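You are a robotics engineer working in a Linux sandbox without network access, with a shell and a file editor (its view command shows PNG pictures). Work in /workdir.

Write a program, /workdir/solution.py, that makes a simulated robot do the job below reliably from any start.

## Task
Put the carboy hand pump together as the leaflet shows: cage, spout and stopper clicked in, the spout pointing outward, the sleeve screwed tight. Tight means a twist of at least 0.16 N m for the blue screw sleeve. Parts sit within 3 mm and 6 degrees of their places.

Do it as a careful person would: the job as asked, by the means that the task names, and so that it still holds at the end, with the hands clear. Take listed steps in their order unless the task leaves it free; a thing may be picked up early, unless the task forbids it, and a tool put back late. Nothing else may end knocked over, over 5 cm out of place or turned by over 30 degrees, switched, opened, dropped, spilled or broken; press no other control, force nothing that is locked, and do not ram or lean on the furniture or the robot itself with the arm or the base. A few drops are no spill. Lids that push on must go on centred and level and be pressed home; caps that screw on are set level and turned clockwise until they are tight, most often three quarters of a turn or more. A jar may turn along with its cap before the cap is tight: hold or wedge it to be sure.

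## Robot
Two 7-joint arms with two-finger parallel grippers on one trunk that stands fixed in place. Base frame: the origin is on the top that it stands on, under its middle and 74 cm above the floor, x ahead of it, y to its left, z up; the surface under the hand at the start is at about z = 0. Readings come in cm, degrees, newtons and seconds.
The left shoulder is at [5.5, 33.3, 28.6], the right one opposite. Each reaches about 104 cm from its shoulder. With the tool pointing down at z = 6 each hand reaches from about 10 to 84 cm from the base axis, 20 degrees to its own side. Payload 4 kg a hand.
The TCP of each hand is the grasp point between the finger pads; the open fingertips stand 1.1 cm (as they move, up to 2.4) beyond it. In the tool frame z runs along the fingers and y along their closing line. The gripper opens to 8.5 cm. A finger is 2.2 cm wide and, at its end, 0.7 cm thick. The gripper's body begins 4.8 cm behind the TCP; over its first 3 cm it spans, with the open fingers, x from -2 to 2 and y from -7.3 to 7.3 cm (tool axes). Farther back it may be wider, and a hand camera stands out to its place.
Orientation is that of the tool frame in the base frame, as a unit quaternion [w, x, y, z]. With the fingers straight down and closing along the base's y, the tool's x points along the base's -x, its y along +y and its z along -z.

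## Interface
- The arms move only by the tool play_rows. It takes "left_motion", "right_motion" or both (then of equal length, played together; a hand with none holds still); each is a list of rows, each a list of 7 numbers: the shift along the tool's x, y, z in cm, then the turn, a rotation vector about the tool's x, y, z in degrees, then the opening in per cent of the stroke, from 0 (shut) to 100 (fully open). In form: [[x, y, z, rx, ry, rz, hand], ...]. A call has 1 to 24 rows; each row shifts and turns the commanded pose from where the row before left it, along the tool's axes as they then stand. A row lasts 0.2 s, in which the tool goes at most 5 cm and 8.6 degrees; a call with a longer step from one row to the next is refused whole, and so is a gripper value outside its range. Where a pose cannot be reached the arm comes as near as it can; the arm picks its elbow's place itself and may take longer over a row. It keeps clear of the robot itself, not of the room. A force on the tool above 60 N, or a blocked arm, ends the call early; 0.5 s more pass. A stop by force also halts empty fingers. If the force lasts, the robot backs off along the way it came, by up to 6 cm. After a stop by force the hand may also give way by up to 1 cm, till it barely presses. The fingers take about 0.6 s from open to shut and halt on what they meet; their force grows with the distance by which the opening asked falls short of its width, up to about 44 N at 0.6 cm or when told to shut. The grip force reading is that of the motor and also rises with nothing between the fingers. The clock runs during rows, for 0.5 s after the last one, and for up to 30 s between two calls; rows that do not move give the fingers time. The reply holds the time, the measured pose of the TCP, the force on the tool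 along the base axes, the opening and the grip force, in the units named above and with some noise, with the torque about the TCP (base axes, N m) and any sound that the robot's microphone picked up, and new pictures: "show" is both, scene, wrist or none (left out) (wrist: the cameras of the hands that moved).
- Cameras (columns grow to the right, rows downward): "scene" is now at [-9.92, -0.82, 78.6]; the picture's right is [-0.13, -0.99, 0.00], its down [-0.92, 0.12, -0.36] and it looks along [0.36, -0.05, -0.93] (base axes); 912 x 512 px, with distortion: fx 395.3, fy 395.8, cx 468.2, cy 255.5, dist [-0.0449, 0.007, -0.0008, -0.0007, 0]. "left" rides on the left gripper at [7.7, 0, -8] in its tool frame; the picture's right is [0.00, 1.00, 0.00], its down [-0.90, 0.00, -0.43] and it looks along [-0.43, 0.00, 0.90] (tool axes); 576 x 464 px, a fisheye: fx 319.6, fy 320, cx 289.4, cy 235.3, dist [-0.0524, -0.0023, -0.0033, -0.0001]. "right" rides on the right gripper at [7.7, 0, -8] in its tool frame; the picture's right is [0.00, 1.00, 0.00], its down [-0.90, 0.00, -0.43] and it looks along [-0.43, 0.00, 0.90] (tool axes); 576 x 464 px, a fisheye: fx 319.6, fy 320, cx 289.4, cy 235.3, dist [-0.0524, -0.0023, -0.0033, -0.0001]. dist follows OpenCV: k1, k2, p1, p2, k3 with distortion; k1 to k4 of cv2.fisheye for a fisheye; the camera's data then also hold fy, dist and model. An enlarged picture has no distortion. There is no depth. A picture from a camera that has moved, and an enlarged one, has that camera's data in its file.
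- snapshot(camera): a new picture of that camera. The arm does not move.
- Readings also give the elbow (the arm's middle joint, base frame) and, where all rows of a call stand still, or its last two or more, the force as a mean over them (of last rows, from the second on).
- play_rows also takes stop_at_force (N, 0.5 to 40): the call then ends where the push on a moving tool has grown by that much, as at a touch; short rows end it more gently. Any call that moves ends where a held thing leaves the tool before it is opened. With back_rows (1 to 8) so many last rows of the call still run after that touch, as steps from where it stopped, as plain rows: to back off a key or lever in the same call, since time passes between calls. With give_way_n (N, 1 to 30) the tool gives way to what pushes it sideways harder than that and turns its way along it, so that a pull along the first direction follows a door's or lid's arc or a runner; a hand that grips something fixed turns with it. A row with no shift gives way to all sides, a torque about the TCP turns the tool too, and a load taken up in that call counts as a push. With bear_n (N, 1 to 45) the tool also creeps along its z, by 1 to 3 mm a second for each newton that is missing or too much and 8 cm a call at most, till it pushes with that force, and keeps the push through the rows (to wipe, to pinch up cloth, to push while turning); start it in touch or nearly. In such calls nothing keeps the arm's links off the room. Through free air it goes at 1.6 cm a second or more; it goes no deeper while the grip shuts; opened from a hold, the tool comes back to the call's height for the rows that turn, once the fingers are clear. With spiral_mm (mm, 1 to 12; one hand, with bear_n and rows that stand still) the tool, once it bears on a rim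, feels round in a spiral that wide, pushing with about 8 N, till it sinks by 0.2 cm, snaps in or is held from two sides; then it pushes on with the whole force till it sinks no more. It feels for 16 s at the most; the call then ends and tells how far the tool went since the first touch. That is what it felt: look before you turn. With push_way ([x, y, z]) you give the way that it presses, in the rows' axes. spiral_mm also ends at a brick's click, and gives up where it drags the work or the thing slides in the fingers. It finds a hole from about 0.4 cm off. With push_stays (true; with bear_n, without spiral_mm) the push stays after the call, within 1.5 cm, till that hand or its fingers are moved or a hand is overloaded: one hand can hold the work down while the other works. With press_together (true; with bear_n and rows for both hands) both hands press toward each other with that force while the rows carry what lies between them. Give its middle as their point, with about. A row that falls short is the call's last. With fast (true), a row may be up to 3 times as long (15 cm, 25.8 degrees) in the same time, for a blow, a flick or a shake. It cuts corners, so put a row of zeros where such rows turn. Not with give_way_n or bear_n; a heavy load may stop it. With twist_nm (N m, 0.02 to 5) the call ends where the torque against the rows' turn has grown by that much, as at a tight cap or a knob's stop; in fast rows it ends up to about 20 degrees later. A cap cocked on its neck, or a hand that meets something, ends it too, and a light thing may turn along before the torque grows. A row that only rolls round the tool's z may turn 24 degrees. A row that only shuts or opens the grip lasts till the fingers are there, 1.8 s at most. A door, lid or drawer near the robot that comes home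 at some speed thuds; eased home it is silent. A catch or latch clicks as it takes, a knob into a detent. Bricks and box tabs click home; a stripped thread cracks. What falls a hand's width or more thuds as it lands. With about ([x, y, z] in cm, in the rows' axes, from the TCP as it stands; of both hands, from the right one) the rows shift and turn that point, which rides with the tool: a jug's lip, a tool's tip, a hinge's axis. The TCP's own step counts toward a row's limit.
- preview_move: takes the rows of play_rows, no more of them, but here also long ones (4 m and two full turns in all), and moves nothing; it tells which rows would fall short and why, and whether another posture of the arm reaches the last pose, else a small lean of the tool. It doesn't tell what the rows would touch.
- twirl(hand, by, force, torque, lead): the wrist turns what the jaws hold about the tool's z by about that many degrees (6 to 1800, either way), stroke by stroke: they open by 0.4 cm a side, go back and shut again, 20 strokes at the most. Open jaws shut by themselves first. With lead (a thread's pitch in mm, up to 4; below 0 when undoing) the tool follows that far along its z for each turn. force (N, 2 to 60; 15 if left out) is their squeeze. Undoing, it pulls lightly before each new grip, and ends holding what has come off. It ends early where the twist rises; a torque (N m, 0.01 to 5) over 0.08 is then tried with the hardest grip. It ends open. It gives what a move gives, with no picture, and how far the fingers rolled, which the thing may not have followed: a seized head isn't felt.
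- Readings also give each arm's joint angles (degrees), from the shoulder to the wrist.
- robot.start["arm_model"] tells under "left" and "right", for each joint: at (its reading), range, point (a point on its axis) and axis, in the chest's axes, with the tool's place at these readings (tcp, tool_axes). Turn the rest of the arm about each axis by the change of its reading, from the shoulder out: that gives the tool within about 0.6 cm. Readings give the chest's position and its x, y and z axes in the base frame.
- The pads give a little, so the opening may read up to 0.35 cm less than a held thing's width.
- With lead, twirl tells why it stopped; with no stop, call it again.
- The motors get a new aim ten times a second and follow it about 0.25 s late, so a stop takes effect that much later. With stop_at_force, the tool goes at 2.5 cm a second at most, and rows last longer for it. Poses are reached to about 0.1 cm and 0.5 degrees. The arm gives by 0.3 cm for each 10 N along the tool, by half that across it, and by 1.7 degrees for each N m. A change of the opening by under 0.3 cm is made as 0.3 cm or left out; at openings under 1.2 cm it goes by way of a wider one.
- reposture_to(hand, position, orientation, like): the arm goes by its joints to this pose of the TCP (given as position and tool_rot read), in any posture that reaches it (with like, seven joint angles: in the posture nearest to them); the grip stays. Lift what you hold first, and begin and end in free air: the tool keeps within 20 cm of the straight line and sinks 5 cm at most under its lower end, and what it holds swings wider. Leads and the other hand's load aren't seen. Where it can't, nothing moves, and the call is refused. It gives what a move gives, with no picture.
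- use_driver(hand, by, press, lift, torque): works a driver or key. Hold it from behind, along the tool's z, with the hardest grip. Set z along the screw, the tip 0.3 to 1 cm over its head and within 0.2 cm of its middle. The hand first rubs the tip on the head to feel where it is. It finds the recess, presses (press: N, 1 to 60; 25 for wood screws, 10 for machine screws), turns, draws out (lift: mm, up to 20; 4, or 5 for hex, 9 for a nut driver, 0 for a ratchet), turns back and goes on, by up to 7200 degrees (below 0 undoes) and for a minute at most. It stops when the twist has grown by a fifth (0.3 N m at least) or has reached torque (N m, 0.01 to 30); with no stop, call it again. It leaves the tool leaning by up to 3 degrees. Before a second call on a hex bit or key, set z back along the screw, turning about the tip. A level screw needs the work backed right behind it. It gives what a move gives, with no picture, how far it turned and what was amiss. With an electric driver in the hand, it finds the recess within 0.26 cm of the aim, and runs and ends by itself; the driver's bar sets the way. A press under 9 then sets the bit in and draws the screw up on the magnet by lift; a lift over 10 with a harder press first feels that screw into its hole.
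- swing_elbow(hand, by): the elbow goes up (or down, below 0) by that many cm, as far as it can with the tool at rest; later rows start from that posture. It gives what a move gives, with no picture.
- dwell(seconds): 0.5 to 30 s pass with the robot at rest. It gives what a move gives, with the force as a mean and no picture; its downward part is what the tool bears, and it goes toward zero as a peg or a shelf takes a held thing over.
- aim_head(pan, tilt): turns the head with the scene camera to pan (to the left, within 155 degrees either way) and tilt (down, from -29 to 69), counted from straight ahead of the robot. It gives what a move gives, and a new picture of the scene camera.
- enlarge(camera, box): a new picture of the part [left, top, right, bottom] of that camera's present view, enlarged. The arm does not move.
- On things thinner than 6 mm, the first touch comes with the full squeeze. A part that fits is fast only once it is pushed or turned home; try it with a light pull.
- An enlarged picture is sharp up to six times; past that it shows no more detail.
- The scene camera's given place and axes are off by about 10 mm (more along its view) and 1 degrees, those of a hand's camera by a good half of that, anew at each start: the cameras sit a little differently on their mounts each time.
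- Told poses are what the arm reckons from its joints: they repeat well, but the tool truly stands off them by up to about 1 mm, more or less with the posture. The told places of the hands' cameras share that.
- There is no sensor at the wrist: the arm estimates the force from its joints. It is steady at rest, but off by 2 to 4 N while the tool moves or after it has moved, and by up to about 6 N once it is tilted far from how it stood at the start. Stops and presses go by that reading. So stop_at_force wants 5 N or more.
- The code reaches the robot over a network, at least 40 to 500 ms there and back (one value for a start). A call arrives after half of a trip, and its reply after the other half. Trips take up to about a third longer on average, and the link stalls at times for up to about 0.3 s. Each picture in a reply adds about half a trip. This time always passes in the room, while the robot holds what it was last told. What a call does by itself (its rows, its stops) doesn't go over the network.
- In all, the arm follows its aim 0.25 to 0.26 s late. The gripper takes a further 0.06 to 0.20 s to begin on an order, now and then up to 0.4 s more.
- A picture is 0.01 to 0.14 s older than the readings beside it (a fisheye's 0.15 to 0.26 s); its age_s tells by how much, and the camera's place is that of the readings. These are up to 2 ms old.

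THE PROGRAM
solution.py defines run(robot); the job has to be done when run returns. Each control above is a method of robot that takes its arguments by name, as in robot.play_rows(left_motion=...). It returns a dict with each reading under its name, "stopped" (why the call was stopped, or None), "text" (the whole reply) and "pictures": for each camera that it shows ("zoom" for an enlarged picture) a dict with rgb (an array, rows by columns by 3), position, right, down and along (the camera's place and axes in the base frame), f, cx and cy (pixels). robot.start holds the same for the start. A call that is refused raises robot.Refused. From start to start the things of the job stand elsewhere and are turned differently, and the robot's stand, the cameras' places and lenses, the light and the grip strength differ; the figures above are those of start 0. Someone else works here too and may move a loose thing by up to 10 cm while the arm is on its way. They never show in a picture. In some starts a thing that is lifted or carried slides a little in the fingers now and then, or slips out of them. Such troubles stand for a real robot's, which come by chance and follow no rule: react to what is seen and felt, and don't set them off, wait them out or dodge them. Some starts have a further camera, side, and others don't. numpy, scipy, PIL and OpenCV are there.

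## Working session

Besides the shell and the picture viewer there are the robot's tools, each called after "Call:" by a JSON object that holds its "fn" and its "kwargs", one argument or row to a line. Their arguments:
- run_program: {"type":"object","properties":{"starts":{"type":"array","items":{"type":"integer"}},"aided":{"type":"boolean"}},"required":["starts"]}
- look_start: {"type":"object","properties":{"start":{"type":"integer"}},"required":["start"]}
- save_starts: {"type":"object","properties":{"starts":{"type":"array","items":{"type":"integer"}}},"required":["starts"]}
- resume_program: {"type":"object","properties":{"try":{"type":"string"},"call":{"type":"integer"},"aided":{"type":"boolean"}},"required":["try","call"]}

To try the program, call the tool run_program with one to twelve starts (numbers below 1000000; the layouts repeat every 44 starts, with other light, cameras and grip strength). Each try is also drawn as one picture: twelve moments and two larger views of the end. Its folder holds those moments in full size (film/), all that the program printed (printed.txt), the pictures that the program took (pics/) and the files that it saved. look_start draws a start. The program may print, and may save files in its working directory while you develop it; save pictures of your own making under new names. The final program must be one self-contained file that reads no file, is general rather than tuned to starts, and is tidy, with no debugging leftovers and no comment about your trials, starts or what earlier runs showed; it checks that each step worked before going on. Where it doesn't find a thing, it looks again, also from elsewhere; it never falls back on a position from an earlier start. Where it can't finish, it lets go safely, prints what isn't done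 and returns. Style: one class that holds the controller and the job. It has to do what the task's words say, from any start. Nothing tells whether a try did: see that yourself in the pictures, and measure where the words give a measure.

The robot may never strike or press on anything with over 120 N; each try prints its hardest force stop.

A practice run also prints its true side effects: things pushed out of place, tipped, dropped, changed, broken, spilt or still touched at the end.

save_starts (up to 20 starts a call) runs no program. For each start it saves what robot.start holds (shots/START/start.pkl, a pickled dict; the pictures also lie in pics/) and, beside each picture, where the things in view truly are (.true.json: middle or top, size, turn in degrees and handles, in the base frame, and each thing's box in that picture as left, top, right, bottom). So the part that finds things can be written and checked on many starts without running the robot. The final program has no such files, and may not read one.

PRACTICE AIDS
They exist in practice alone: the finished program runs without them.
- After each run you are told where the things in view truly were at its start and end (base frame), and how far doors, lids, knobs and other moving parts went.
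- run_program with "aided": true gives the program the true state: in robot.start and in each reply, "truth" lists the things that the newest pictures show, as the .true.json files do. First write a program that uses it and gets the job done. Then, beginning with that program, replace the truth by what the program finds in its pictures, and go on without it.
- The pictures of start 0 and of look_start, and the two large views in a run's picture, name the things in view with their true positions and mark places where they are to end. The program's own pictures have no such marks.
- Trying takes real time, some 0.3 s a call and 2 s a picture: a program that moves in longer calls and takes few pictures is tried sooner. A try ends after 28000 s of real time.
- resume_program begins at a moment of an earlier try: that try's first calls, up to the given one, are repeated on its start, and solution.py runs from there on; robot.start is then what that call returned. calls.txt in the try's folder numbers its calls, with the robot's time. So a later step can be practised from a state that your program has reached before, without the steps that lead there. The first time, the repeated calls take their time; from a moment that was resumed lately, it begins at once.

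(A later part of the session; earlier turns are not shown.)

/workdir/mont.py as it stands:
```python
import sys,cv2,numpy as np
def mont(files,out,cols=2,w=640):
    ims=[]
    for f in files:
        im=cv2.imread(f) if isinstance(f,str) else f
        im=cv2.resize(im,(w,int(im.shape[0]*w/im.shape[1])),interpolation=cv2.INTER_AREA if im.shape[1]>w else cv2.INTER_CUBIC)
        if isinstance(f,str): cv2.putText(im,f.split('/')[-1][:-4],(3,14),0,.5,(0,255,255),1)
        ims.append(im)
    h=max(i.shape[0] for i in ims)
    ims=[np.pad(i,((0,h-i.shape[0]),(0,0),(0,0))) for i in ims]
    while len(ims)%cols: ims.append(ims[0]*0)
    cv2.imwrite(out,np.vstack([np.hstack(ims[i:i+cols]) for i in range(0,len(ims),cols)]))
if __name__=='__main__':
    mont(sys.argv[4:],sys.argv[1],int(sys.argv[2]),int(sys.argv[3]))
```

```bash
cd /workdir; cat src/d_arm.py src/b_parts.py
```

```text
def unfold_arm(model, chest):
    """The arm's joints as they stand with all readings at zero, in the base frame."""
    points, axes = np.array(model['point']), np.array(model['axis'])
    tcp = shift(*model['tcp'])
    tcp[:3, :3] = Rotation.from_matrix(np.transpose(model['tool_axes'])).as_matrix()
    for index, angle in enumerate(model['at']):
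        back = shift(*points[index]) @ spin(*-angle * axes[index]) @ shift(*-points[index])
        points[index:], axes[index:], tcp = carry(back, points[index:]), axes[index:] @ back[:3, :3].T, back @ tcp
    points, tcp = points + chest, shift(*chest) @ tcp
    return Record(points=points, axes=axes, tcp=tcp, signs=np.sign(axes.sum(1)), limits=np.array(model['range']),
                  shoulder=np.r_[points[0, :2], points[1, 2]], lengths=np.diff([*points[[1, 3, 5], 2], tcp[2, 3]]))


def forward(arm, joints):
    """The TCP's pose and the elbow's place at these joint angles."""
    pose = np.eye(4)
    for index, (point, axis, angle) in enumerate(zip(arm.points, arm.axes, joints)):
        if index == 3:
            elbow = carry(pose, point)
        pose = pose @ shift(*point) @ spin(*angle * axis) @ shift(*-point)
    return pose @ arm.tcp, elbow


def zyz(matrix, sign):
    """Angles about z, y and z that give these rotations, the middle one with this sign."""
    return np.degrees(np.stack([np.arctan2(sign * matrix[..., 1, 2], sign * matrix[..., 0, 2]),
                                sign * np.arccos(np.clip(matrix[..., 2, 2], -1, 1)),
                                np.arctan2(sign * matrix[..., 2, 1], -sign * matrix[..., 2, 0])], -1))


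def postures(arm, poses):
    """Joint angles for each pose, with the elbow swung and the wrist flipped in several ways, and their strain.

    The strain is infinite where the pose is out of reach.
    """
    poses = np.array(poses)[:, None]
    upper, fore, hand = arm.lengths
    swing = np.radians(np.arange(-45, 46, 15))[:, None]
    span = poses[..., :3, 3] - hand * poses[..., :3, 2] - arm.shoulder
    length = norm(span, axis=-1, keepdims=True)
    ahead = span / length
    up = [0, 0, 1] - ahead[..., 2:] * ahead
    up /= norm(up, axis=-1, keepdims=True) + 1e-9
    rise = np.arccos(np.clip((upper ** 2 + length ** 2 - fore ** 2) / (2 * upper * length), -1, .999))
    first = np.cos(rise) * ahead + np.sin(rise) * (np.cos(swing) * up + np.sin(swing) * np.cross(ahead, up))
    second = span - upper * first
    second /= norm(second, axis=-1, keepdims=True)
    hinge = np.cross(first, second)
    hinge /= norm(hinge, axis=-1, keepdims=True)
    shoulder = zyz(np.stack([np.cross(hinge, first), hinge, first], -1), np.sign(np.cross(first, hinge)[..., 2]))
    bend = np.degrees(np.arccos(np.clip((first * second).sum(-1, keepdims=True), -1, 1)))
    wrist = np.stack([np.cross(hinge, second), hinge, second], -2) @ poses[..., :3, :3] @ arm.tcp[:3, :3].T
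    joints = np.hstack([np.concatenate([shoulder, bend, zyz(wrist, sign)], -1) for sign in (1, -1)]) * arm.signs
    room = np.minimum(joints - arm.limits[:, 0], arm.limits[:, 1] - joints) / [1, 1, 1, .4, 1.5, 1.5, 1.5]
    strain = (ramp(room, 25, 5) ** 2).sum(-1) + np.tile(swing[:, 0], 2) ** 2 * 2 + (joints[..., 4] / 250) ** 2
    strain += ramp(abs(joints[..., 5]), 22, 4) + ramp(joints[..., 3], 55, 25)
    return joints, np.where((room.min(-1) > 6) & (joints[..., 3] > 25), strain, np.inf)


def limb(start, end, radius):
    return spheres(np.linspace(start, end, int(norm(end - start) / 3) + 2), radius)


def arm_spheres(arm, tcp, elbow):
    """The arm from the upper arm to the gripper's back, as spheres."""
    wrist, flange = carry(tcp, [(0, 0, -arm.lengths[2]), (0, 0, -20)])
    return np.r_[limb(arm.shoulder + .4 * (elbow - arm.shoulder), elbow, 5.5), limb(elbow, wrist, 5),
                 limb(wrist, flange, 4.7)]


def gripper_spheres(tcp, width):
    """The gripper's outside, as small spheres."""
    points = []
    for low, high in zip(*gripper_boxes(width)):
        block = grid(*(np.linspace(a, b, int((b - a) / 1.6) + 2) for a, b in zip(low, high)))
        points.append(block[((block == low) | (block == high)).any(1)])
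    return spheres(carry(tcp, np.vstack(points)), .7)


def sphere_gap(some, others):
    """The narrowest gap between two sets of spheres."""
    return (cdist(some[:, :3], others[:, :3]) - some[:, 3:] - others[:, 3]).min(initial=np.inf)


def gripper_gap(tcp, width, obstacles, floor):
    """How much room the gripper has; its parts farther from the fingertips ask for more."""
    low, high = gripper_boxes(width)
    wanted = np.array([0, .05, .15, .3] * 2 + [.7] * 3)
    local = carry(inverse(tcp), obstacles[:, :3])
    near = (abs(local - [2, 0, -8]) - obstacles[:, 3:] < [12, 11, 14]).all(1)
    beyond = np.maximum(low - local[near, None], local[near, None] - high)
    gaps = norm(np.maximum(beyond, 0), axis=2) + np.minimum(beyond.max(2), 0) - obstacles[near, 3:] - wanted
    heights = carry(tcp, box_corners(low, high))[..., 2].min(1) - floor - wanted
    return min(gaps.min(initial=3.), heights.min())


def raised(pose, height):
    return shift(z=height) @ pose


def twins(name, pose):
    """The poses in which the part looks and fits as in this one."""
    return [pose @ spin(z=angle) for angle in range(0, 1 if name == 'spout' else 360, 15)]


def grip_at(pose, width, drawback=0., roll=0):
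    """A tool pose in a part's frame, the width between the fingers there, and how far it must be able to roll on."""
    return Record(pose=pose, width=width, drawback=drawback, roll=roll)


def lying_stopper_grips():
    """Grips that keep off the surface under a lying stopper: across its head, end to end, or on its head's faces."""
    found, head, tip = [], grid(0, 0, np.linspace(.8, 2, 13)), fingertip(1.6)
    for side, pitch, place in product((1, -1), range(30, 136, 15), np.arange(-.4, 3.3, .3)):
        corner = 1.1 * abs(np.cos(np.radians(pitch)))
        pose = shift(side * (.62 - corner), 0, place) @ tool(0, side * pitch) @ shift(z=-tip)
        x, _, z = carry(inverse(pose), head).T
        overlap = np.mean((abs(x) < 1.05) & (z < tip - .05))
        if overlap > .45:
            found.append(grip_at(pose, 1.6, 4.5 - 3 * overlap + abs(pitch - 45) / 60))
    for side, offset in product((90, -90), (0, -.5, .5, -1, 1)):
        for middle, width, depth, drawback in ((1, 2., .55, 3), (1.4, 1.2, -.45, 7)):
            pose = shift(z=middle) @ spin(x=side) @ tool(0) @ shift(offset, 0, depth - fingertip(width))
            found.append(grip_at(pose, width, drawback + abs(offset)))
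    return found


@cache
def grips(name, fitting=True):
    """The grips for seating a part, or else all those for moving it about."""
    spec, found = PARTS[name], []
    surface = spheres(skin(SHAPES[name], .25), 0)
    tip, middle = fingertip(spec.width), max(spec.heights) + .2
    for side in (0, 180, 90, 270) if name == 'spout' else (0,):
        for pitch, height, offset in product(range(-60, 61, 15), spec.heights, (.5, .1, -.3)):
            if pitch or offset == .5:
                pose = shift(z=height) @ tool(side, pitch) @ shift(-offset * np.sign(pitch), 0, -tip)
                drawback = abs(pitch) / 30 + abs(height - spec.heights[0]) / 2 + .5 - offset + min(side, 1) * 1.5
                found.append(grip_at(pose, spec.width, drawback))
        for pitch, depth, offset in product(range(-180, 180, 15), () if fitting else (.9, .5), (0, -.7, .7)):
            if offset == 0 or abs(pitch) == 90:
                pose = shift(z=middle) @ tool(side, pitch) @ shift(offset, 0, depth - tip)
                found.append(grip_at(pose, spec.width, 1.9 - depth + abs(offset)))
    if name == 'stopper':
        found += [grip for grip in lying_stopper_grips() if lean_of(grip.pose) > 115 or not fitting]
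    return [grip for grip in found if all(
        gripper_gap(raised(grip.pose, -lift * grip.pose[2, 2]), grip.width + .2, surface, -np.inf) > -.03
        for lift in (0, 1.5, 3))]


def presses(name):
    """Poses of the shut fingers just above the point at which a part is pressed home."""
    return [grip_at(shift(*PRESS_POINTS[name]) @ shift(z=.4 + abs(pitch) / 50) @ tool(heading, pitch)
                    @ shift(z=-fingertip(0)), 0., abs(pitch) / 20)
            for pitch in (0, 20, -20) for heading in range(0, 360 if name == 'spout' else 1, 30)]


def steadying(name):
    """Tool poses in the body's frame that steady the pump while this part goes on, and the width they pinch."""
    if name == 'stopper':
        return [shift(SPOUT_SOCKET, 0, height) @ tool(heading, pitch) @ shift(z=-fingertip(1.2))
                for height in (7.8, 8.8) for heading, pitch in ((180, 15), (180, 30), (0, -15), (0, -30))], 1.2
    return [shift(VENT_SOCKET, 0, 4.7) @ tool(heading, pitch) @ shift(z=.8 - fingertip(1.6))
            for heading in (0, -15, 15) for pitch in (45, 37, 52)], 1.6


SLEEVE_GRIP = grip_at(shift(z=2.8) @ tool(0) @ shift(z=-fingertip(6)), 6.7, roll=TIGHTENING_STROKE)


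SPOUT_SOCKET, VENT_SOCKET = 5.44, -4.87
SHAPES = {
    'body': [lathe([(3.42, 0), (3.42, 2.75), (2.68, 3.3), (2.68, 5.25), (3.02, 5.65), (3.02, 6.0), (2.62, 6.0),
                    (2.62, 7.3)], [(2.33, 6.0, 7.3)],
                   [(3.42, 0), (3.42, 2.75), (3.02, 5.65), (3.02, 6.0), (2.61, 7.3), (2.33, 7.22)]),
             lathe([(1.07, 6.0), (1.07, 6.8)], [(.4, 6.0, 6.8)], [(1.07, 6.8), (.4, 6.7)]),
             lathe([(1.05, 3.45), (1.05, 6.2)], [(.62, 4.4, 6.2)], [(1.05, 3.45), (1.04, 6.2), (.62, 6.1)],
                   shift(SPOUT_SOCKET)),
             lathe([(.8, 3.75), (.8, 5.6)], [(.4, 4.7, 5.6)], [(.8, 3.75), (.79, 5.6), (.4, 5.5)], shift(VENT_SOCKET)),
             *tube(.5, [(2.6, 4.7), (4.5, 4.7)]), *tube(.48, [(-2.6, 4.1), (-4.2, 4.1)])],
    'valve': [lathe([(.37, 0), (.37, .7), (.94, .7), (.94, 1.03), (.6, 1.03), (.6, 1.9), (.5, 2.0)])],
    'cage': [lathe([(1.5, 0), (1.5, 2.6)], [(1.08, 0, 2.3)], [(1.5, 0), (1.5, 2.5), (1.4, 2.6), (1.08, 0)])],
    'bellows': [lathe([(2.2, 0), (2.26, .12), (2.26, 4.6)], [(1.7, 0, 4.6)],
                      [(2.26, .12), (2.26, 4.6), (1.74, 4.6), (1.74, 0)])],
    'top': [lathe([(1.35, 0), (1.49, .2), (1.49, .8), (2.36, .8), (2.46, .9), (2.46, 1.18), (2.06, 1.18), (2.06, 3.25),
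                   (1.8, 3.7)], rims=[(1.35, 0), (2.46, .92), (2.44, 1.18), (2.06, 1.18), (1.79, 3.7)])],
    'sleeve': [lathe([(3.0, 0), (3.0, 5.08), (2.8, 5.3)], [(2.7, 0, 4.9), (2.11, 4.9, 5.3)],
                     [(3.0, 0), (3.0, 5.08), (2.8, 5.3), (2.7, 0), (2.11, 5.3)])],
    'spout': [lathe([(.61, 0), (.61, 1.8), (.9, 1.8), (.9, 2.4), (.6, 2.4)]),
              *tube(.6, [(0, 2.4), (0, 5.9), (.2, 6.7), (.75, 7.28), (1.55, 7.5), (5.25, 7.14), (5.95, 6.85),
                         (6.38, 6.25), (6.68, 4.6)])],
    'stopper': [lathe([(.37, 0), (.37, .8), (.8, .8), (.8, 1.92), (.73, 2.0)], rims=[(.37, 0), (.8, .8), (.73, 1.98)])],
}
STOPPER_RING = shift(-6.06, 0, .1)
SPOUT_STAND = [lathe([(1, -.1), (1, 1.75)]), lathe([(.77, -.2), (.77, .8)], pose=STOPPER_RING),
               *(lathe([(.68, -.1), (.68, 4.5)], pose=shift(6.65, y)) for y in (-.45, .45))]


def part(colour, tilts, width=0., heights=(), seat=(0, 0), entry=0., slack=.3, clicks=False):
    """How a part looks and rests, where it is gripped, its seat (x, z) on the body and how far it goes in."""
    return Record(colour=colour, rests=[spin(*tilt) if np.ndim(tilt) else spin(y=tilt) for tilt in tilts],
                  width=width, heights=heights, seat=shift(seat[0], 0, seat[1]), entry=entry, slack=slack, clicks=clicks)


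PARTS = {
    'body': part('blue', [0]),
    'valve': part('red', [0, 180, 51, 109], 1.2, (1.15, 1.4), (0, 6.1), .7),
    'cage': part('white', [0, 180, 90], 3.0, (1.55, 1.8), (0, 6.0), 2.1, .4, True),
    'bellows': part('pale', [0, 90], 4.5, (2.3, 2.9), (0, 6.0), 2.6),
    'top': part('white', [0, 180, 100, 40], 4.1, (1.7, 2.2), (0, 9.82), .8),
    'sleeve': part('blue', [0, 180, 90], 6.0, (2.6, 3.2), (0, 6.97), 6.6),
    'spout': part('white', [0, (90, 0), (-90, 0)], 1.2, (4.4, 3.6, 2.8), (SPOUT_SOCKET, 4.4), 1.8, 1., True),
    'stopper': part('red', [0, 180, 90], 1.6, (1.05, 1.3), (VENT_SOCKET, 4.8), .8, .45, True),
}
ORDER = list(PARTS)[1:]
OTHER = {'left': 'right', 'right': 'left'}
STROKE = 8.5
TRAY_FLOOR = .4
TRAY = 12, 9
LEAFLET_SLOPE = .51
SLEEVE_HOME = 6.0
THREAD_PITCH = .3
TIGHTENING_STROKE = 32
TIGHT_PUSH = 4.5
PRESS_POINTS = {'cage': (0, 0, 2.6), 'spout': (1.2, 0, 8.1), 'stopper': (0, 0, 2)}
```

```bash
cd /workdir; cat runs/023_start0/printed.txt | head -40; ls runs/023_start0 | head -30; W=170 ./lg 023_start0 0 2000 | tail -60
```

```text
[169] bellows: the bellows has moved
[185] bellows: the bellows is not where it was
[233] bellows: the bellows is not where it was
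[254] bellows: the bellows is not where it was
[275] bellows: the bellows is not where it was
[282] Not done: bellows, top, sleeve, spout, stopper.
calls.txt
film
film.png
log.pkl
log.txt
pics
printed.txt
solution.py
state_118.pkl
state_157.pkl
state_174.pkl
state_190.pkl
state_238.pkl
state_259.pkl
state_91.pkl
[118] PICK cage left open 4.3 pitch 15 lean 15
[122] see#57 l cage 1 [24.13 21.75 0.4] yaw 0 lean 0 q 0.98 share 0.40 sc 16.3 err [-0.07 0.04 -0.] tilt 0/0
[130] see#59 l body 1 [18.65 7.96 0.03] yaw -25 lean 0 q 0.86 share 0.86 sc 73.4 err [0.02 -0.02 0.03 -0.02]
[132] see#60 l body 1 [18.66 7.99 0.03] yaw -25 lean 0 q 0.81 share 0.85 sc 68.4 err [0.03 0.01 0.03 -0.1]
[136] glide left off [-0.05 0.07 0.11] F [-0.1 -0.6 1.2] w 2.92
[137] glide left STOP off [-0.04 0.01 0.73] F [0.8 -1.1 2.2] w 2.92
[141] see#62 l body 1 [18.74 7.99 0.04] yaw -25 lean 0 q 0.79 share 0.87 sc 64.7 err [0.11 0.01 0.04 -0.09]
[142] SEAT#63 cage [-0.02 0.01 0.19 3.07 1.77 0.] q 0.81 share 0.55 ('true', ([0.1 , -0.04, 7.4]), 0, 'yaw', -36.0, 'bodytilt', 0)
[142] PLAN cage 6 ('left', 'cost 0.8 pitch 0', ([-0. , 0. , 5.37]), None, None) 0.2s
[146] see#64 l body 1 [18.71 7.95 0.03] yaw -25 lean 0 q 0.84 share 0.84 sc 72.1 err [0.08 -0.02 0.03 -0.3]
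[149] glide left off [-0.04 -0.03 -0.08] F [0. -0.3 1.3] w 0.0
[150] glide left STOP off [-0.02 -0.08 0.92] F [-0.2 -0.5 2.] w 0.0
[151] bear left 12 {} moved [0.04 -0.01 -0.04] F [-0.8 0.7 12.] other [0.2 -0.8 1.3]
[152] bear left 18 {} moved [-0.03 -0.01 -0.02] F [-0.1 1.6 17.7] other [0.2 -0.8 1.3]
[153] bear left 24 {} moved [0. -0.03 -0.01] F [-0.4 2.6 23.] other [0.3 -0.8 1.3]
[154] play_rows {'bear_n': 30} ['heard: snap']
[154] bear left 30 {} moved [0. 0.02 -0.13] F [-1.4 4.1 30.8] other [0.1 -0.7 1.3]
[155] glide left off [0. 0. -0.86] F [-1.5 0.2 7.9] w 0.0
[157] STEP bellows
[157] PLAN bellows 72 ('right', 'cost 0.5 pitch 15', ([-0.08, 0. , 4.51]), None, None) 0.0s
[157] PICK bellows right open 5.8 pitch 15 lean 15
[167] unseen#65 bellows
[169] see#67 r bellows 25 [27.34 29.77 0.35] yaw -0 lean 0 q 0.81 share 0.77 sc 13.1 err [0.14 0.17 -0.05] tilt 0/0
[169] PRINT bellows: the bellows has moved
[169] SETBACK
[174] STEP bellows
[183] unseen#68 bellows
[185] PRINT bellows: the bellows is not where it was
[185] SETBACK
[190] STEP bellows
[197] leaflet (([39.5, 3.]), 0) trays [(([25. , 28.5]), 0), (([24.5, -18.5]), 178)] [([49.1, 3.1], -89.0), ([24.3, -18.5], -92.0), ([25.2, 28.2], -89.0)]
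[198] see#73 l body 24 [18.56 8.05 0.] yaw -25 lean 0 q 0.84 share 0.59 sc 77.7 err [-0.06 0.07 0. -0.18]
[199] see#74 r sleeve 26 [26.58 -15.18 0.49] yaw 0 lean 0 q 0.88 share 0.93 sc 45.7 err [0.08 0.12 0.04] tilt 0/0
[200] see#75 l sleeve 26 [26.4 -15.12 0.42] yaw 0 lean 0 q 0.92 share 0.89 sc 42.7 err [-0.1 0.18 -0.03] tilt 0/0
[201] see#76 l bellows 25 [27.16 29.83 0.28] yaw 0 lean 0 q 0.78 share 0.92 sc 15.9 err [-0.04 0.22 -0.12] tilt 0/0
[206] see#81 r spout 72 [22.22 -23.16 0.51] yaw -2 lean 0 q 0.90 share 0.73 sc 19.5 err [-0.03 0.13 0.01 0.02]
[207] see#82 r spout 72 [22.23 -23.16 0.5] yaw -2 lean 0 q 0.90 share 0.75 sc 20.0 err [-0.03 0.13 0. 0.02]
[208] see#83 r spout 72 [22.22 -23.17 0.5] yaw -2 lean 0 q 0.91 share 0.71 sc 20.6 err [-0.03 0.12 0. -0.03]
[209] see#84 r top 50 [16.15 -15.21 0.45] yaw 0 lean 0 q 0.92 share 0.91 sc 22.2 err [0.05 0.09 -0.] tilt 0/0
[212] see#87 l spout 72 [22.04 -23.15 0.49] yaw -1 lean 0 q 0.92 share 0.61 sc 19.6 err [-0.21 0.14 -0.01 0.78]
[213] see#88 l spout 72 [22.04 -23.15 0.49] yaw -1 lean 0 q 0.92 share 0.60 sc 19.7 err [-0.21 0.14 -0.01 0.78]
[224] see#99 r stopper 26 [30.95 -25.17 1.18] yaw 3 lean 90 q 0.80 share 0.70 sc 5.1 err [0.05 0.06 -0.02] tilt 90/90
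[225] see#100 l stopper 26 [69.59 -60.78 0.78] yaw -174 lean 90 q 0.56 share 0.32 sc 1.5 err [36.7 -35.73 -0.42] tilt 90/90
[231] unseen#101 bellows
[233] PRINT bellows: the bellows is not where it was
[233] SETBACK
[238] STEP bellows
[245] leaflet (([39.5, 3.]), 0) trays [(([25. , 28.5]), 0), (([24.5, -18.5]), 178)] [([49.1, 3.1], -89.0), ([24.3, -18.5], -92.0), ([25.2, 28.2], -89.0)]
[246] see#106 l bellows 25 [27.17 29.8 0.28] yaw 0 lean 0 q 0.78 share 0.94 sc 15.8 err [-0.03 0.2 -0.12] tilt 0/0
[252] unseen#107 bellows
[254] PRINT bellows: the bellows is not where it was
[254] SETBACK
[259] STEP bellows
[266] leaflet (([39.5, 3.]), 0) trays [(([25. , 28.5]), 0), (([24.5, -18.5]), 178)] [([49.1, 3.1], -89.0), ([24.3, -18.5], -92.0), ([25.2, 28.2], -89.0)]
[267] see#112 l bellows 25 [27.17 29.8 0.26] yaw 0 lean 0 q 0.75 share 0.94 sc 14.9 err [-0.03 0.2 -0.14] tilt 0/0
[273] unseen#113 bellows
[275] PRINT bellows: the bellows is not where it was
[275] SETBACK
[282] PRINT Not done: bellows, top, sleeve, spout, stopper.
[282] WALL {'play_rows': (65, 178), 'reposture_to': (101, 364), 'snapshot': (15, 31), 'enlarge': (101, 237)} total 974 cpu 96
```

```bash
cd /workdir/dev; cat rp.py; cat show.py; python3 show.py 023_start0 3 400 65 67 68 76 101 107
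```

```text
import pickle,sys,numpy as np,cv2,glob,json,os
sys.path.insert(0,'/workdir')
from mont import mont
np.set_printoptions(precision=2,suppress=True,linewidth=200)
open('/tmp/all_src.py','w').write(_src:=''.join(open(f).read() for f in sorted(glob.glob('/workdir/src/*.py'))))
exec(compile(_src,'/tmp/all_src.py','exec'))
def files(run):
    F=sorted(glob.glob(f'/workdir/runs/{run}/pics/*.png'),key=lambda f:int(os.path.basename(f).split('_')[0]))
    first=os.path.basename(F[0]).split('_')[0]
    resumed='RESUME=None' not in open(f'/workdir/runs/{run}/solution.py').read() and first!='000' and not os.path.exists(f'/workdir/runs/{run}/nofirst')
    return [f for f in F if not os.path.basename(f).startswith(first if resumed or run=='019_start2' else '000')]
def entries(run):
    F=files(run)
    for e in pickle.load(open(f'/workdir/runs/{run}/log.pkl','rb')):
        e['file']=F[e['view']['k']] if 'k' in e['view'] else None; e['run']=run
        yield e
def view_of(e):
    e['view'].setdefault('grippers',[(e['view']['tcp'],e['view']['width'])])
    return Record(**e['view'],rgb=np.float32(cv2.imread(e['file'])[...,::-1]*e['gain']))
def overlay(view,fit,scale=1,text=''):
    im=np.uint8(np.clip(view.rgb[...,::-1],0,255)).copy(); im=cv2.resize(im,None,fx=scale,fy=scale,interpolation=cv2.INTER_CUBIC)
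    if hasattr(fit,'points'):
        for p,h in zip(project(view,carry(fit.pose,fit.points)),fit.hit):
            cv2.circle(im,tuple(np.int32(((p+.5)*scale-.5)*16)),20,(0,255,0) if h>.5 else (0,200,255),-1,cv2.LINE_AA,4)
    cv2.putText(im,text,(4,22),0,.7,(0,255,255),2)
    return im
def solids_of(e):
    return SHAPES[e['name']]+([s for n,T in e['fitted'].items() for s in placed(T,SHAPES[n])] if e['name']=='body' else [])
def others_of(e):
    return [s for l in e['held'].values() if l and l[0]!=e['name'] for s in placed(l[1],SHAPES[l[0]])]
def stub(e):
    s=PumpFitter.__new__(PumpFitter); s.fitted=e['fitted']; s.stand=e.get('stand'); s.trays=[]; s.calibrated={'left','right'}
    s.loads=lambda:others_of(e); return s
_H={'valve':2,'cage':2.6,'bellows':4.6,'top':3.7,'sleeve':5.3,'stopper':2}
def error(name,pose,T):
    if name in _H:
        c=[0,0,_H[name]/2]; return np.r_[carry(pose,c)-carry(T,c),abs(lean_of(pose)-lean_of(T))]
    return difference(T,pose)[[0,1,2,5]]
def snap_from(png,gain=None):
    j=json.load(open(png[:-3]+'json')); rgb=cv2.imread(png)[...,::-1]
    told=shift(*j['position']); told[:3,:3]=Rotation.from_matrix(np.transpose([j[k] for k in('right','down','along')])).as_matrix()
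    M=shift(7.7,0,-8); M[:3,:3]=Rotation.from_matrix(np.transpose([[0,1,0],[-.9,0,-.43],[-.43,0,.9]])).as_matrix()
    v=Record(rgb=np.float32(rgb*white_balance(rgb)),tcp=told@inverse(M),width=8.5,told=told,eye=told,focal=np.array([j['f'],j.get('fy',j['f'])]),centre=np.array([j['cx'],j['cy']]),dist=j.get('dist'))
    v.grippers=[(v.tcp,8.5)]
    lit = cv2.erode(np.uint8(cv2.blur(v.rgb.max(2), (5, 5)) > 14), np.ones((7, 7), np.uint8))
    v.valid=np.float32(lit*~finger_mask(v)); v.maps=colour_maps(v); return v
def fitter(run,call=None):
    F=sorted(glob.glob(f'/workdir/runs/{run}/state_*.pkl'),key=lambda f:int(f.split('_')[-1][:-4]))
    st=pickle.load(open(f'/workdir/runs/{run}/state_{call}.pkl' if call else F[-1],'rb'))
    R=Record(start=pickle.load(open('/workdir/shots/0/start.pkl','rb')))
    s=PumpFitter(R); vars(s).update(st); s.setbacks=0
    for h in OTHER: s.state[h+'_joint angles']=s.rest[h]
    return s
from rp import *
def show(run,ks,cols=4,size=400):
    E={}
    for e in entries(run): E.setdefault(e['view']['k'],[]).append(e)
    ims=[]; F=files(run)
    for k in ks:
        if k not in E or E[k][0]['kind']=='snap' and len(E[k])==1: im=cv2.imread(F[k])
        else:
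            e=max(E[k],key=lambda e:(e['q'] or 0)-(e['kind']=='snap')); v=view_of(e)
            f=fit_edges(v,solids_of(e),e['pose'],[1e-3]*6,others=others_of(e),reach=.05)
            im=overlay(v,f,size*1.5/v.rgb.shape[0],f"{e['name']} {e['q'] or 0:.2f}")
        cv2.imwrite(f'/tmp/k{k}.png',im); ims.append(f'/tmp/k{k}.png')
    os.system(f'python3 /workdir/mont.py /tmp/m.png {cols} {size} '+' '.join(ims))
if __name__=='__main__': show(sys.argv[1],list(map(int,sys.argv[4:])),int(sys.argv[2]),int(sys.argv[3]))
```

View /tmp/m.png

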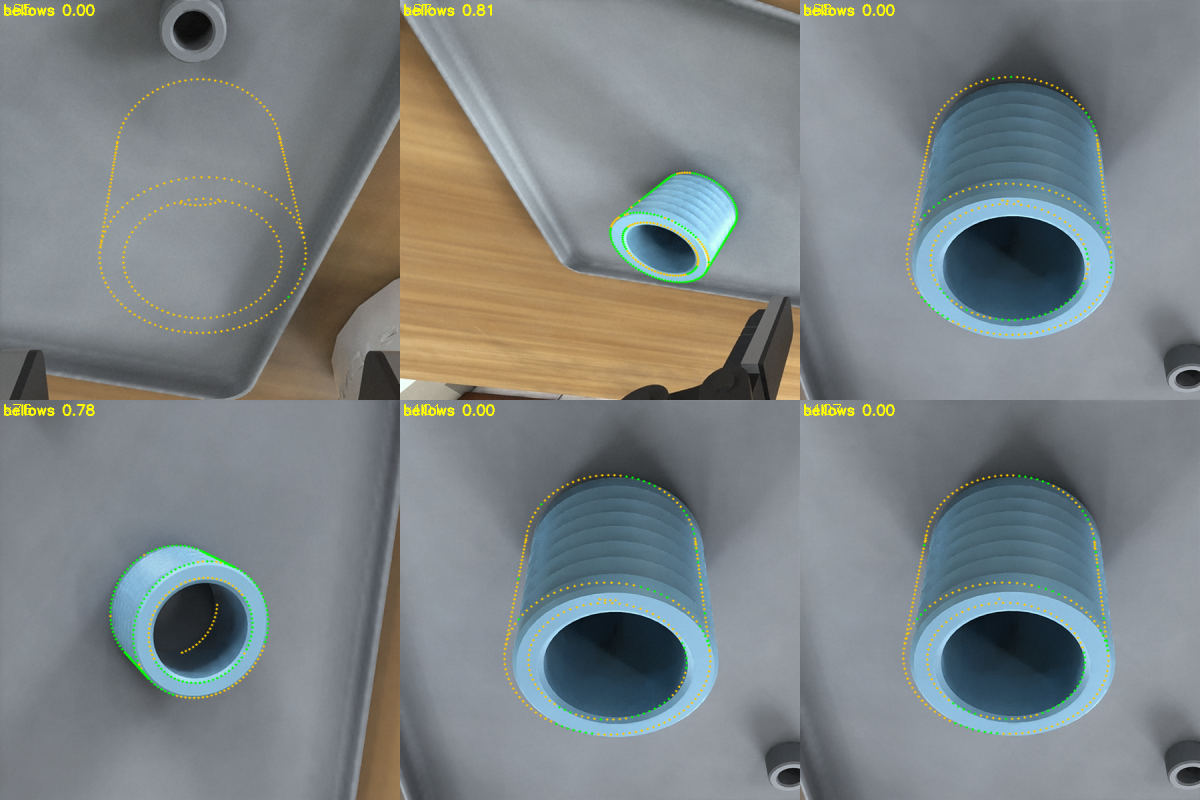

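```bash
cd /workdir/dev; cat t9.py; cat t4.py; cat t8.py; sed -n 1,90p ../src/a_head.py
```

```text
# overlay of the fit from the truth: t9.py name run:k ...
from rp import *
name=sys.argv[1]; ims=[]
for a in sys.argv[2:]:
    run,k=a.split(':'); e=[e for e in entries(run) if e['view']['k']==int(k) and e['name']==name][0]; v=view_of(e)
    f=fit_edges(v,solids_of(e),e['truth'],[1,1,.12,.2,.2,5],others=others_of(e))
    m=colour_maps(v,4); print(a,error(name,f.pose,e['truth']),round(f.quality,2),'share',match_colour(v,m[PARTS[name].colour],solids_of(e),e['truth'],1)[2],'dist',norm(e['truth'][:3,3]-v.eye[:3,3]).round(1))
    im=overlay(v,f,700/v.rgb.shape[0],f'      q{f.quality:.2f}'); cv2.imwrite(f'/tmp/k{len(ims)}.png',im); ims.append(f'/tmp/k{len(ims)}.png')
os.system(f'python3 /workdir/mont.py /tmp/m{name}.png 4 400 '+' '.join(ims))
from rp import *
import copy
name=sys.argv[1]
V=[]
for run in sys.argv[2:]:
    A=[e for e in entries(run) if e['name']==name and e['truth'] is not None]
    V+=[(view_of(e),e['prior'],[.3,.1,.1,.3,1,.3],True,[]) for e in A if e['kind']=='held' and e['q']][:1]
    B=[e for e in A if e['kind']=='see' and e['q'] and e['q']>.5 and name not in e['fitted'] and abs(error(name,e['pose'],e['truth'])).max()<.5 and not np.allclose(e['view']['eye'],e['view']['told'])]
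    V+=[(view_of(e),e['truth'],[.3,.3,.04,.2,.2,2],False,others_of(e)) for e in B[-2:]]
print(name,len(V))
S0=SHAPES[name]
keys=sorted({(i,a,round(float(pt[a]),3)) for i,s in enumerate(S0) for pt in s.rims for a in (0,1)}|{(i,0,round(float(pt[0]),3)) for i,s in enumerate(S0) if len(s.rims) for pt in s.outline})
def shape(d):
    out=[]
    for i,s in enumerate(S0):
        f=lambda pt:[pt[a]+d.get((i,a,round(float(pt[a]),3)),0) for a in (0,1)]
        o=np.array([f(p) for p in s.outline]); o[:,1]=np.maximum.accumulate(o[:,1])
        out.append(Record(outline=o,bores=[(f((r,0))[0],f((0,l))[1],f((0,h))[1]) for r,l,h in s.bores],rims=[f(p) for p in s.rims],pose=s.pose,bend=s.bend))
    return out
def ev(d,show=False):
    F=[fit_edges(v,shape(d),T,s,v.tcp if h else np.eye(4),reach=.15,others=o) for v,T,s,h,o in V]
    if show: print(np.array([f.quality for f in F]))
    return np.mean([f.quality+f.hit.mean() for f in F])
d={}; b=ev(d,1)
for step in (.04,.02):
    for k in keys:
        for s in (step,-step):
            while abs(d.get(k,0)+s)<.17:
                q={**d,k:d.get(k,0)+s}; c=ev(q)
                if c>b+.006: d,b=q,c
                else: break
print({(i,'rz'[a],v):round(x,2) for (i,a,v),x in d.items()},b); ev(d,1)
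# close looks: recognise from truth+noise
from rp import *
from multiprocessing import Pool
def job(e):
    v=view_of(e); s=stub(e); rng=np.random.default_rng(e['view']['k'])
    T=e['truth']; prior=nudge(T,np.r_[rng.normal(size=2)*.2,0,0,0,rng.normal()*2])
    f=s.recognise(v,e['name'],[prior],3.5)
    return e['run'],v.k,e['name'],norm(T[:3,3]-v.eye[:3,3]),f and f.quality,f and error(e['name'],f.pose,T),f and f.share
if __name__=='__main__':
    E={}
    for run in sys.argv[2:]:
        for e in entries(run):
            if e['kind']=='see' and e['truth'] is not None and e['file'] and e['name'] in sys.argv[1].split(',') and (e['name']=='body' or e['name'] not in e['fitted']):
                v=e['view']; T=e['truth']
                if e['name'] not in('body','spout') and lean_of(T)>1: continue
                if np.allclose(v['eye'],v['told']): continue
                p=project(Record(**v),carry(T,[0,0,1]))/(2*v['centre'].max())
                sz=cv2.imread(e['file']).shape; p=project(Record(**v),carry(T,[0,0,1]))/sz[1::-1]
                if (abs(p-.5)<.3).all() and norm(T[:3,3]-v['eye'][:3,3])<28: E[run,v['k'],e['name']]=e
    R=Pool(2).map(job,list(E.values())[:400])
    for name in sys.argv[1].split(','):
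        A=[r for r in R if r[2]==name]; G=[r for r in A if r[4]]
        if G: print(name,len(A),'unseen',[(r[0][-1],r[1]) for r in A if not r[4]],'q',np.percentile([r[4] for r in G],[0,20,50]),'err',np.percentile(abs(np.array([r[5] for r in G])),[50,100],axis=0).ravel(),'low',[(r[0][-1],r[1],round(r[4],2)) for r in G if r[4]<.7][:8])
"""Puts the carboy hand pump together with two arms and their hand cameras.

Lengths are in cm, angles in degrees, forces in N. Poses are 4 x 4 matrices in the base frame.
A part's frame lies on its axis at its lower end; the body's x points to the spout's socket.
"""
from functools import cache
from itertools import product
from types import SimpleNamespace as Record

import cv2
import numpy as np
from scipy.optimize import least_squares
from scipy.spatial.distance import cdist
from scipy.spatial.transform import Rotation

norm, inverse = np.linalg.norm, np.linalg.inv


def spin(x=0., y=0., z=0.):
    """Pose that turns by this rotation vector."""
    pose = np.eye(4)
    pose[:3, :3] = Rotation.from_rotvec([x, y, z], degrees=True).as_matrix()
    return pose


def shift(x=0., y=0., z=0.):
    pose = np.eye(4)
    pose[:3, 3] = x, y, z
    return pose


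def carry(pose, points):
    return np.asarray(points) @ pose[:3, :3].T + pose[:3, 3]


def nudge(pose, step):
    """The pose shifted by step[:3] and turned about its own origin by step[3:], in the outer axes."""
    place = pose[:3, 3]
    return shift(*(place + step[:3])) @ spin(*step[3:]) @ shift(*-place) @ pose


def difference(pose, other):
    """The step that nudges pose onto other."""
    turn = Rotation.from_matrix(other[:3, :3] @ pose[:3, :3].T).as_rotvec(degrees=True)
    return np.r_[other[:3, 3] - pose[:3, 3], turn]


def tool(heading, pitch=0.):
    """Fingers down, the camera looking toward heading; a pitch swings the fingertips that way."""
    return spin(z=heading) @ spin(y=180 - pitch)


def yaw_of(pose):
    return np.degrees(np.arctan2(pose[1, 0], pose[0, 0]))


def lean_of(pose):
    return np.degrees(np.arccos(np.clip(pose[2, 2], -1, 1)))


def standing(pose):
    """The pose set upright on the table."""
    return shift(*pose[:2, 3]) @ spin(z=yaw_of(pose))


def wrap(angle):
    return (angle + 180) % 360 - 180


def ramp(value, low, high):
    return np.clip((value - low) / (high - low), 0, 1)


def lathe(outline, bores=(), rims=None, pose=np.eye(4), bend=False):
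    """A solid of revolution: outline is (radius, z) upward, bores are (radius, from z, to z), rims show as edges."""
    return Record(outline=np.array(outline, float), bores=bores, rims=outline if rims is None else rims, pose=pose,
                  bend=bend)


def tube(radius, line):
    """A bent tube along a line of (x, z) points."""
    return [lathe([(radius, 0), (radius, np.hypot(x1 - x0, z1 - z0))], rims=(), bend=(x1, z1) != line[-1],
                  pose=shift(x0, 0, z0) @ spin(y=np.degrees(np.arctan2(x1 - x0, z1 - z0))))
            for (x0, z0), (x1, z1) in zip(line, line[1:])]


def placed(pose, solids):
    return [Record(**{**vars(solid), 'pose': pose @ solid.pose}) for solid in solids]
```

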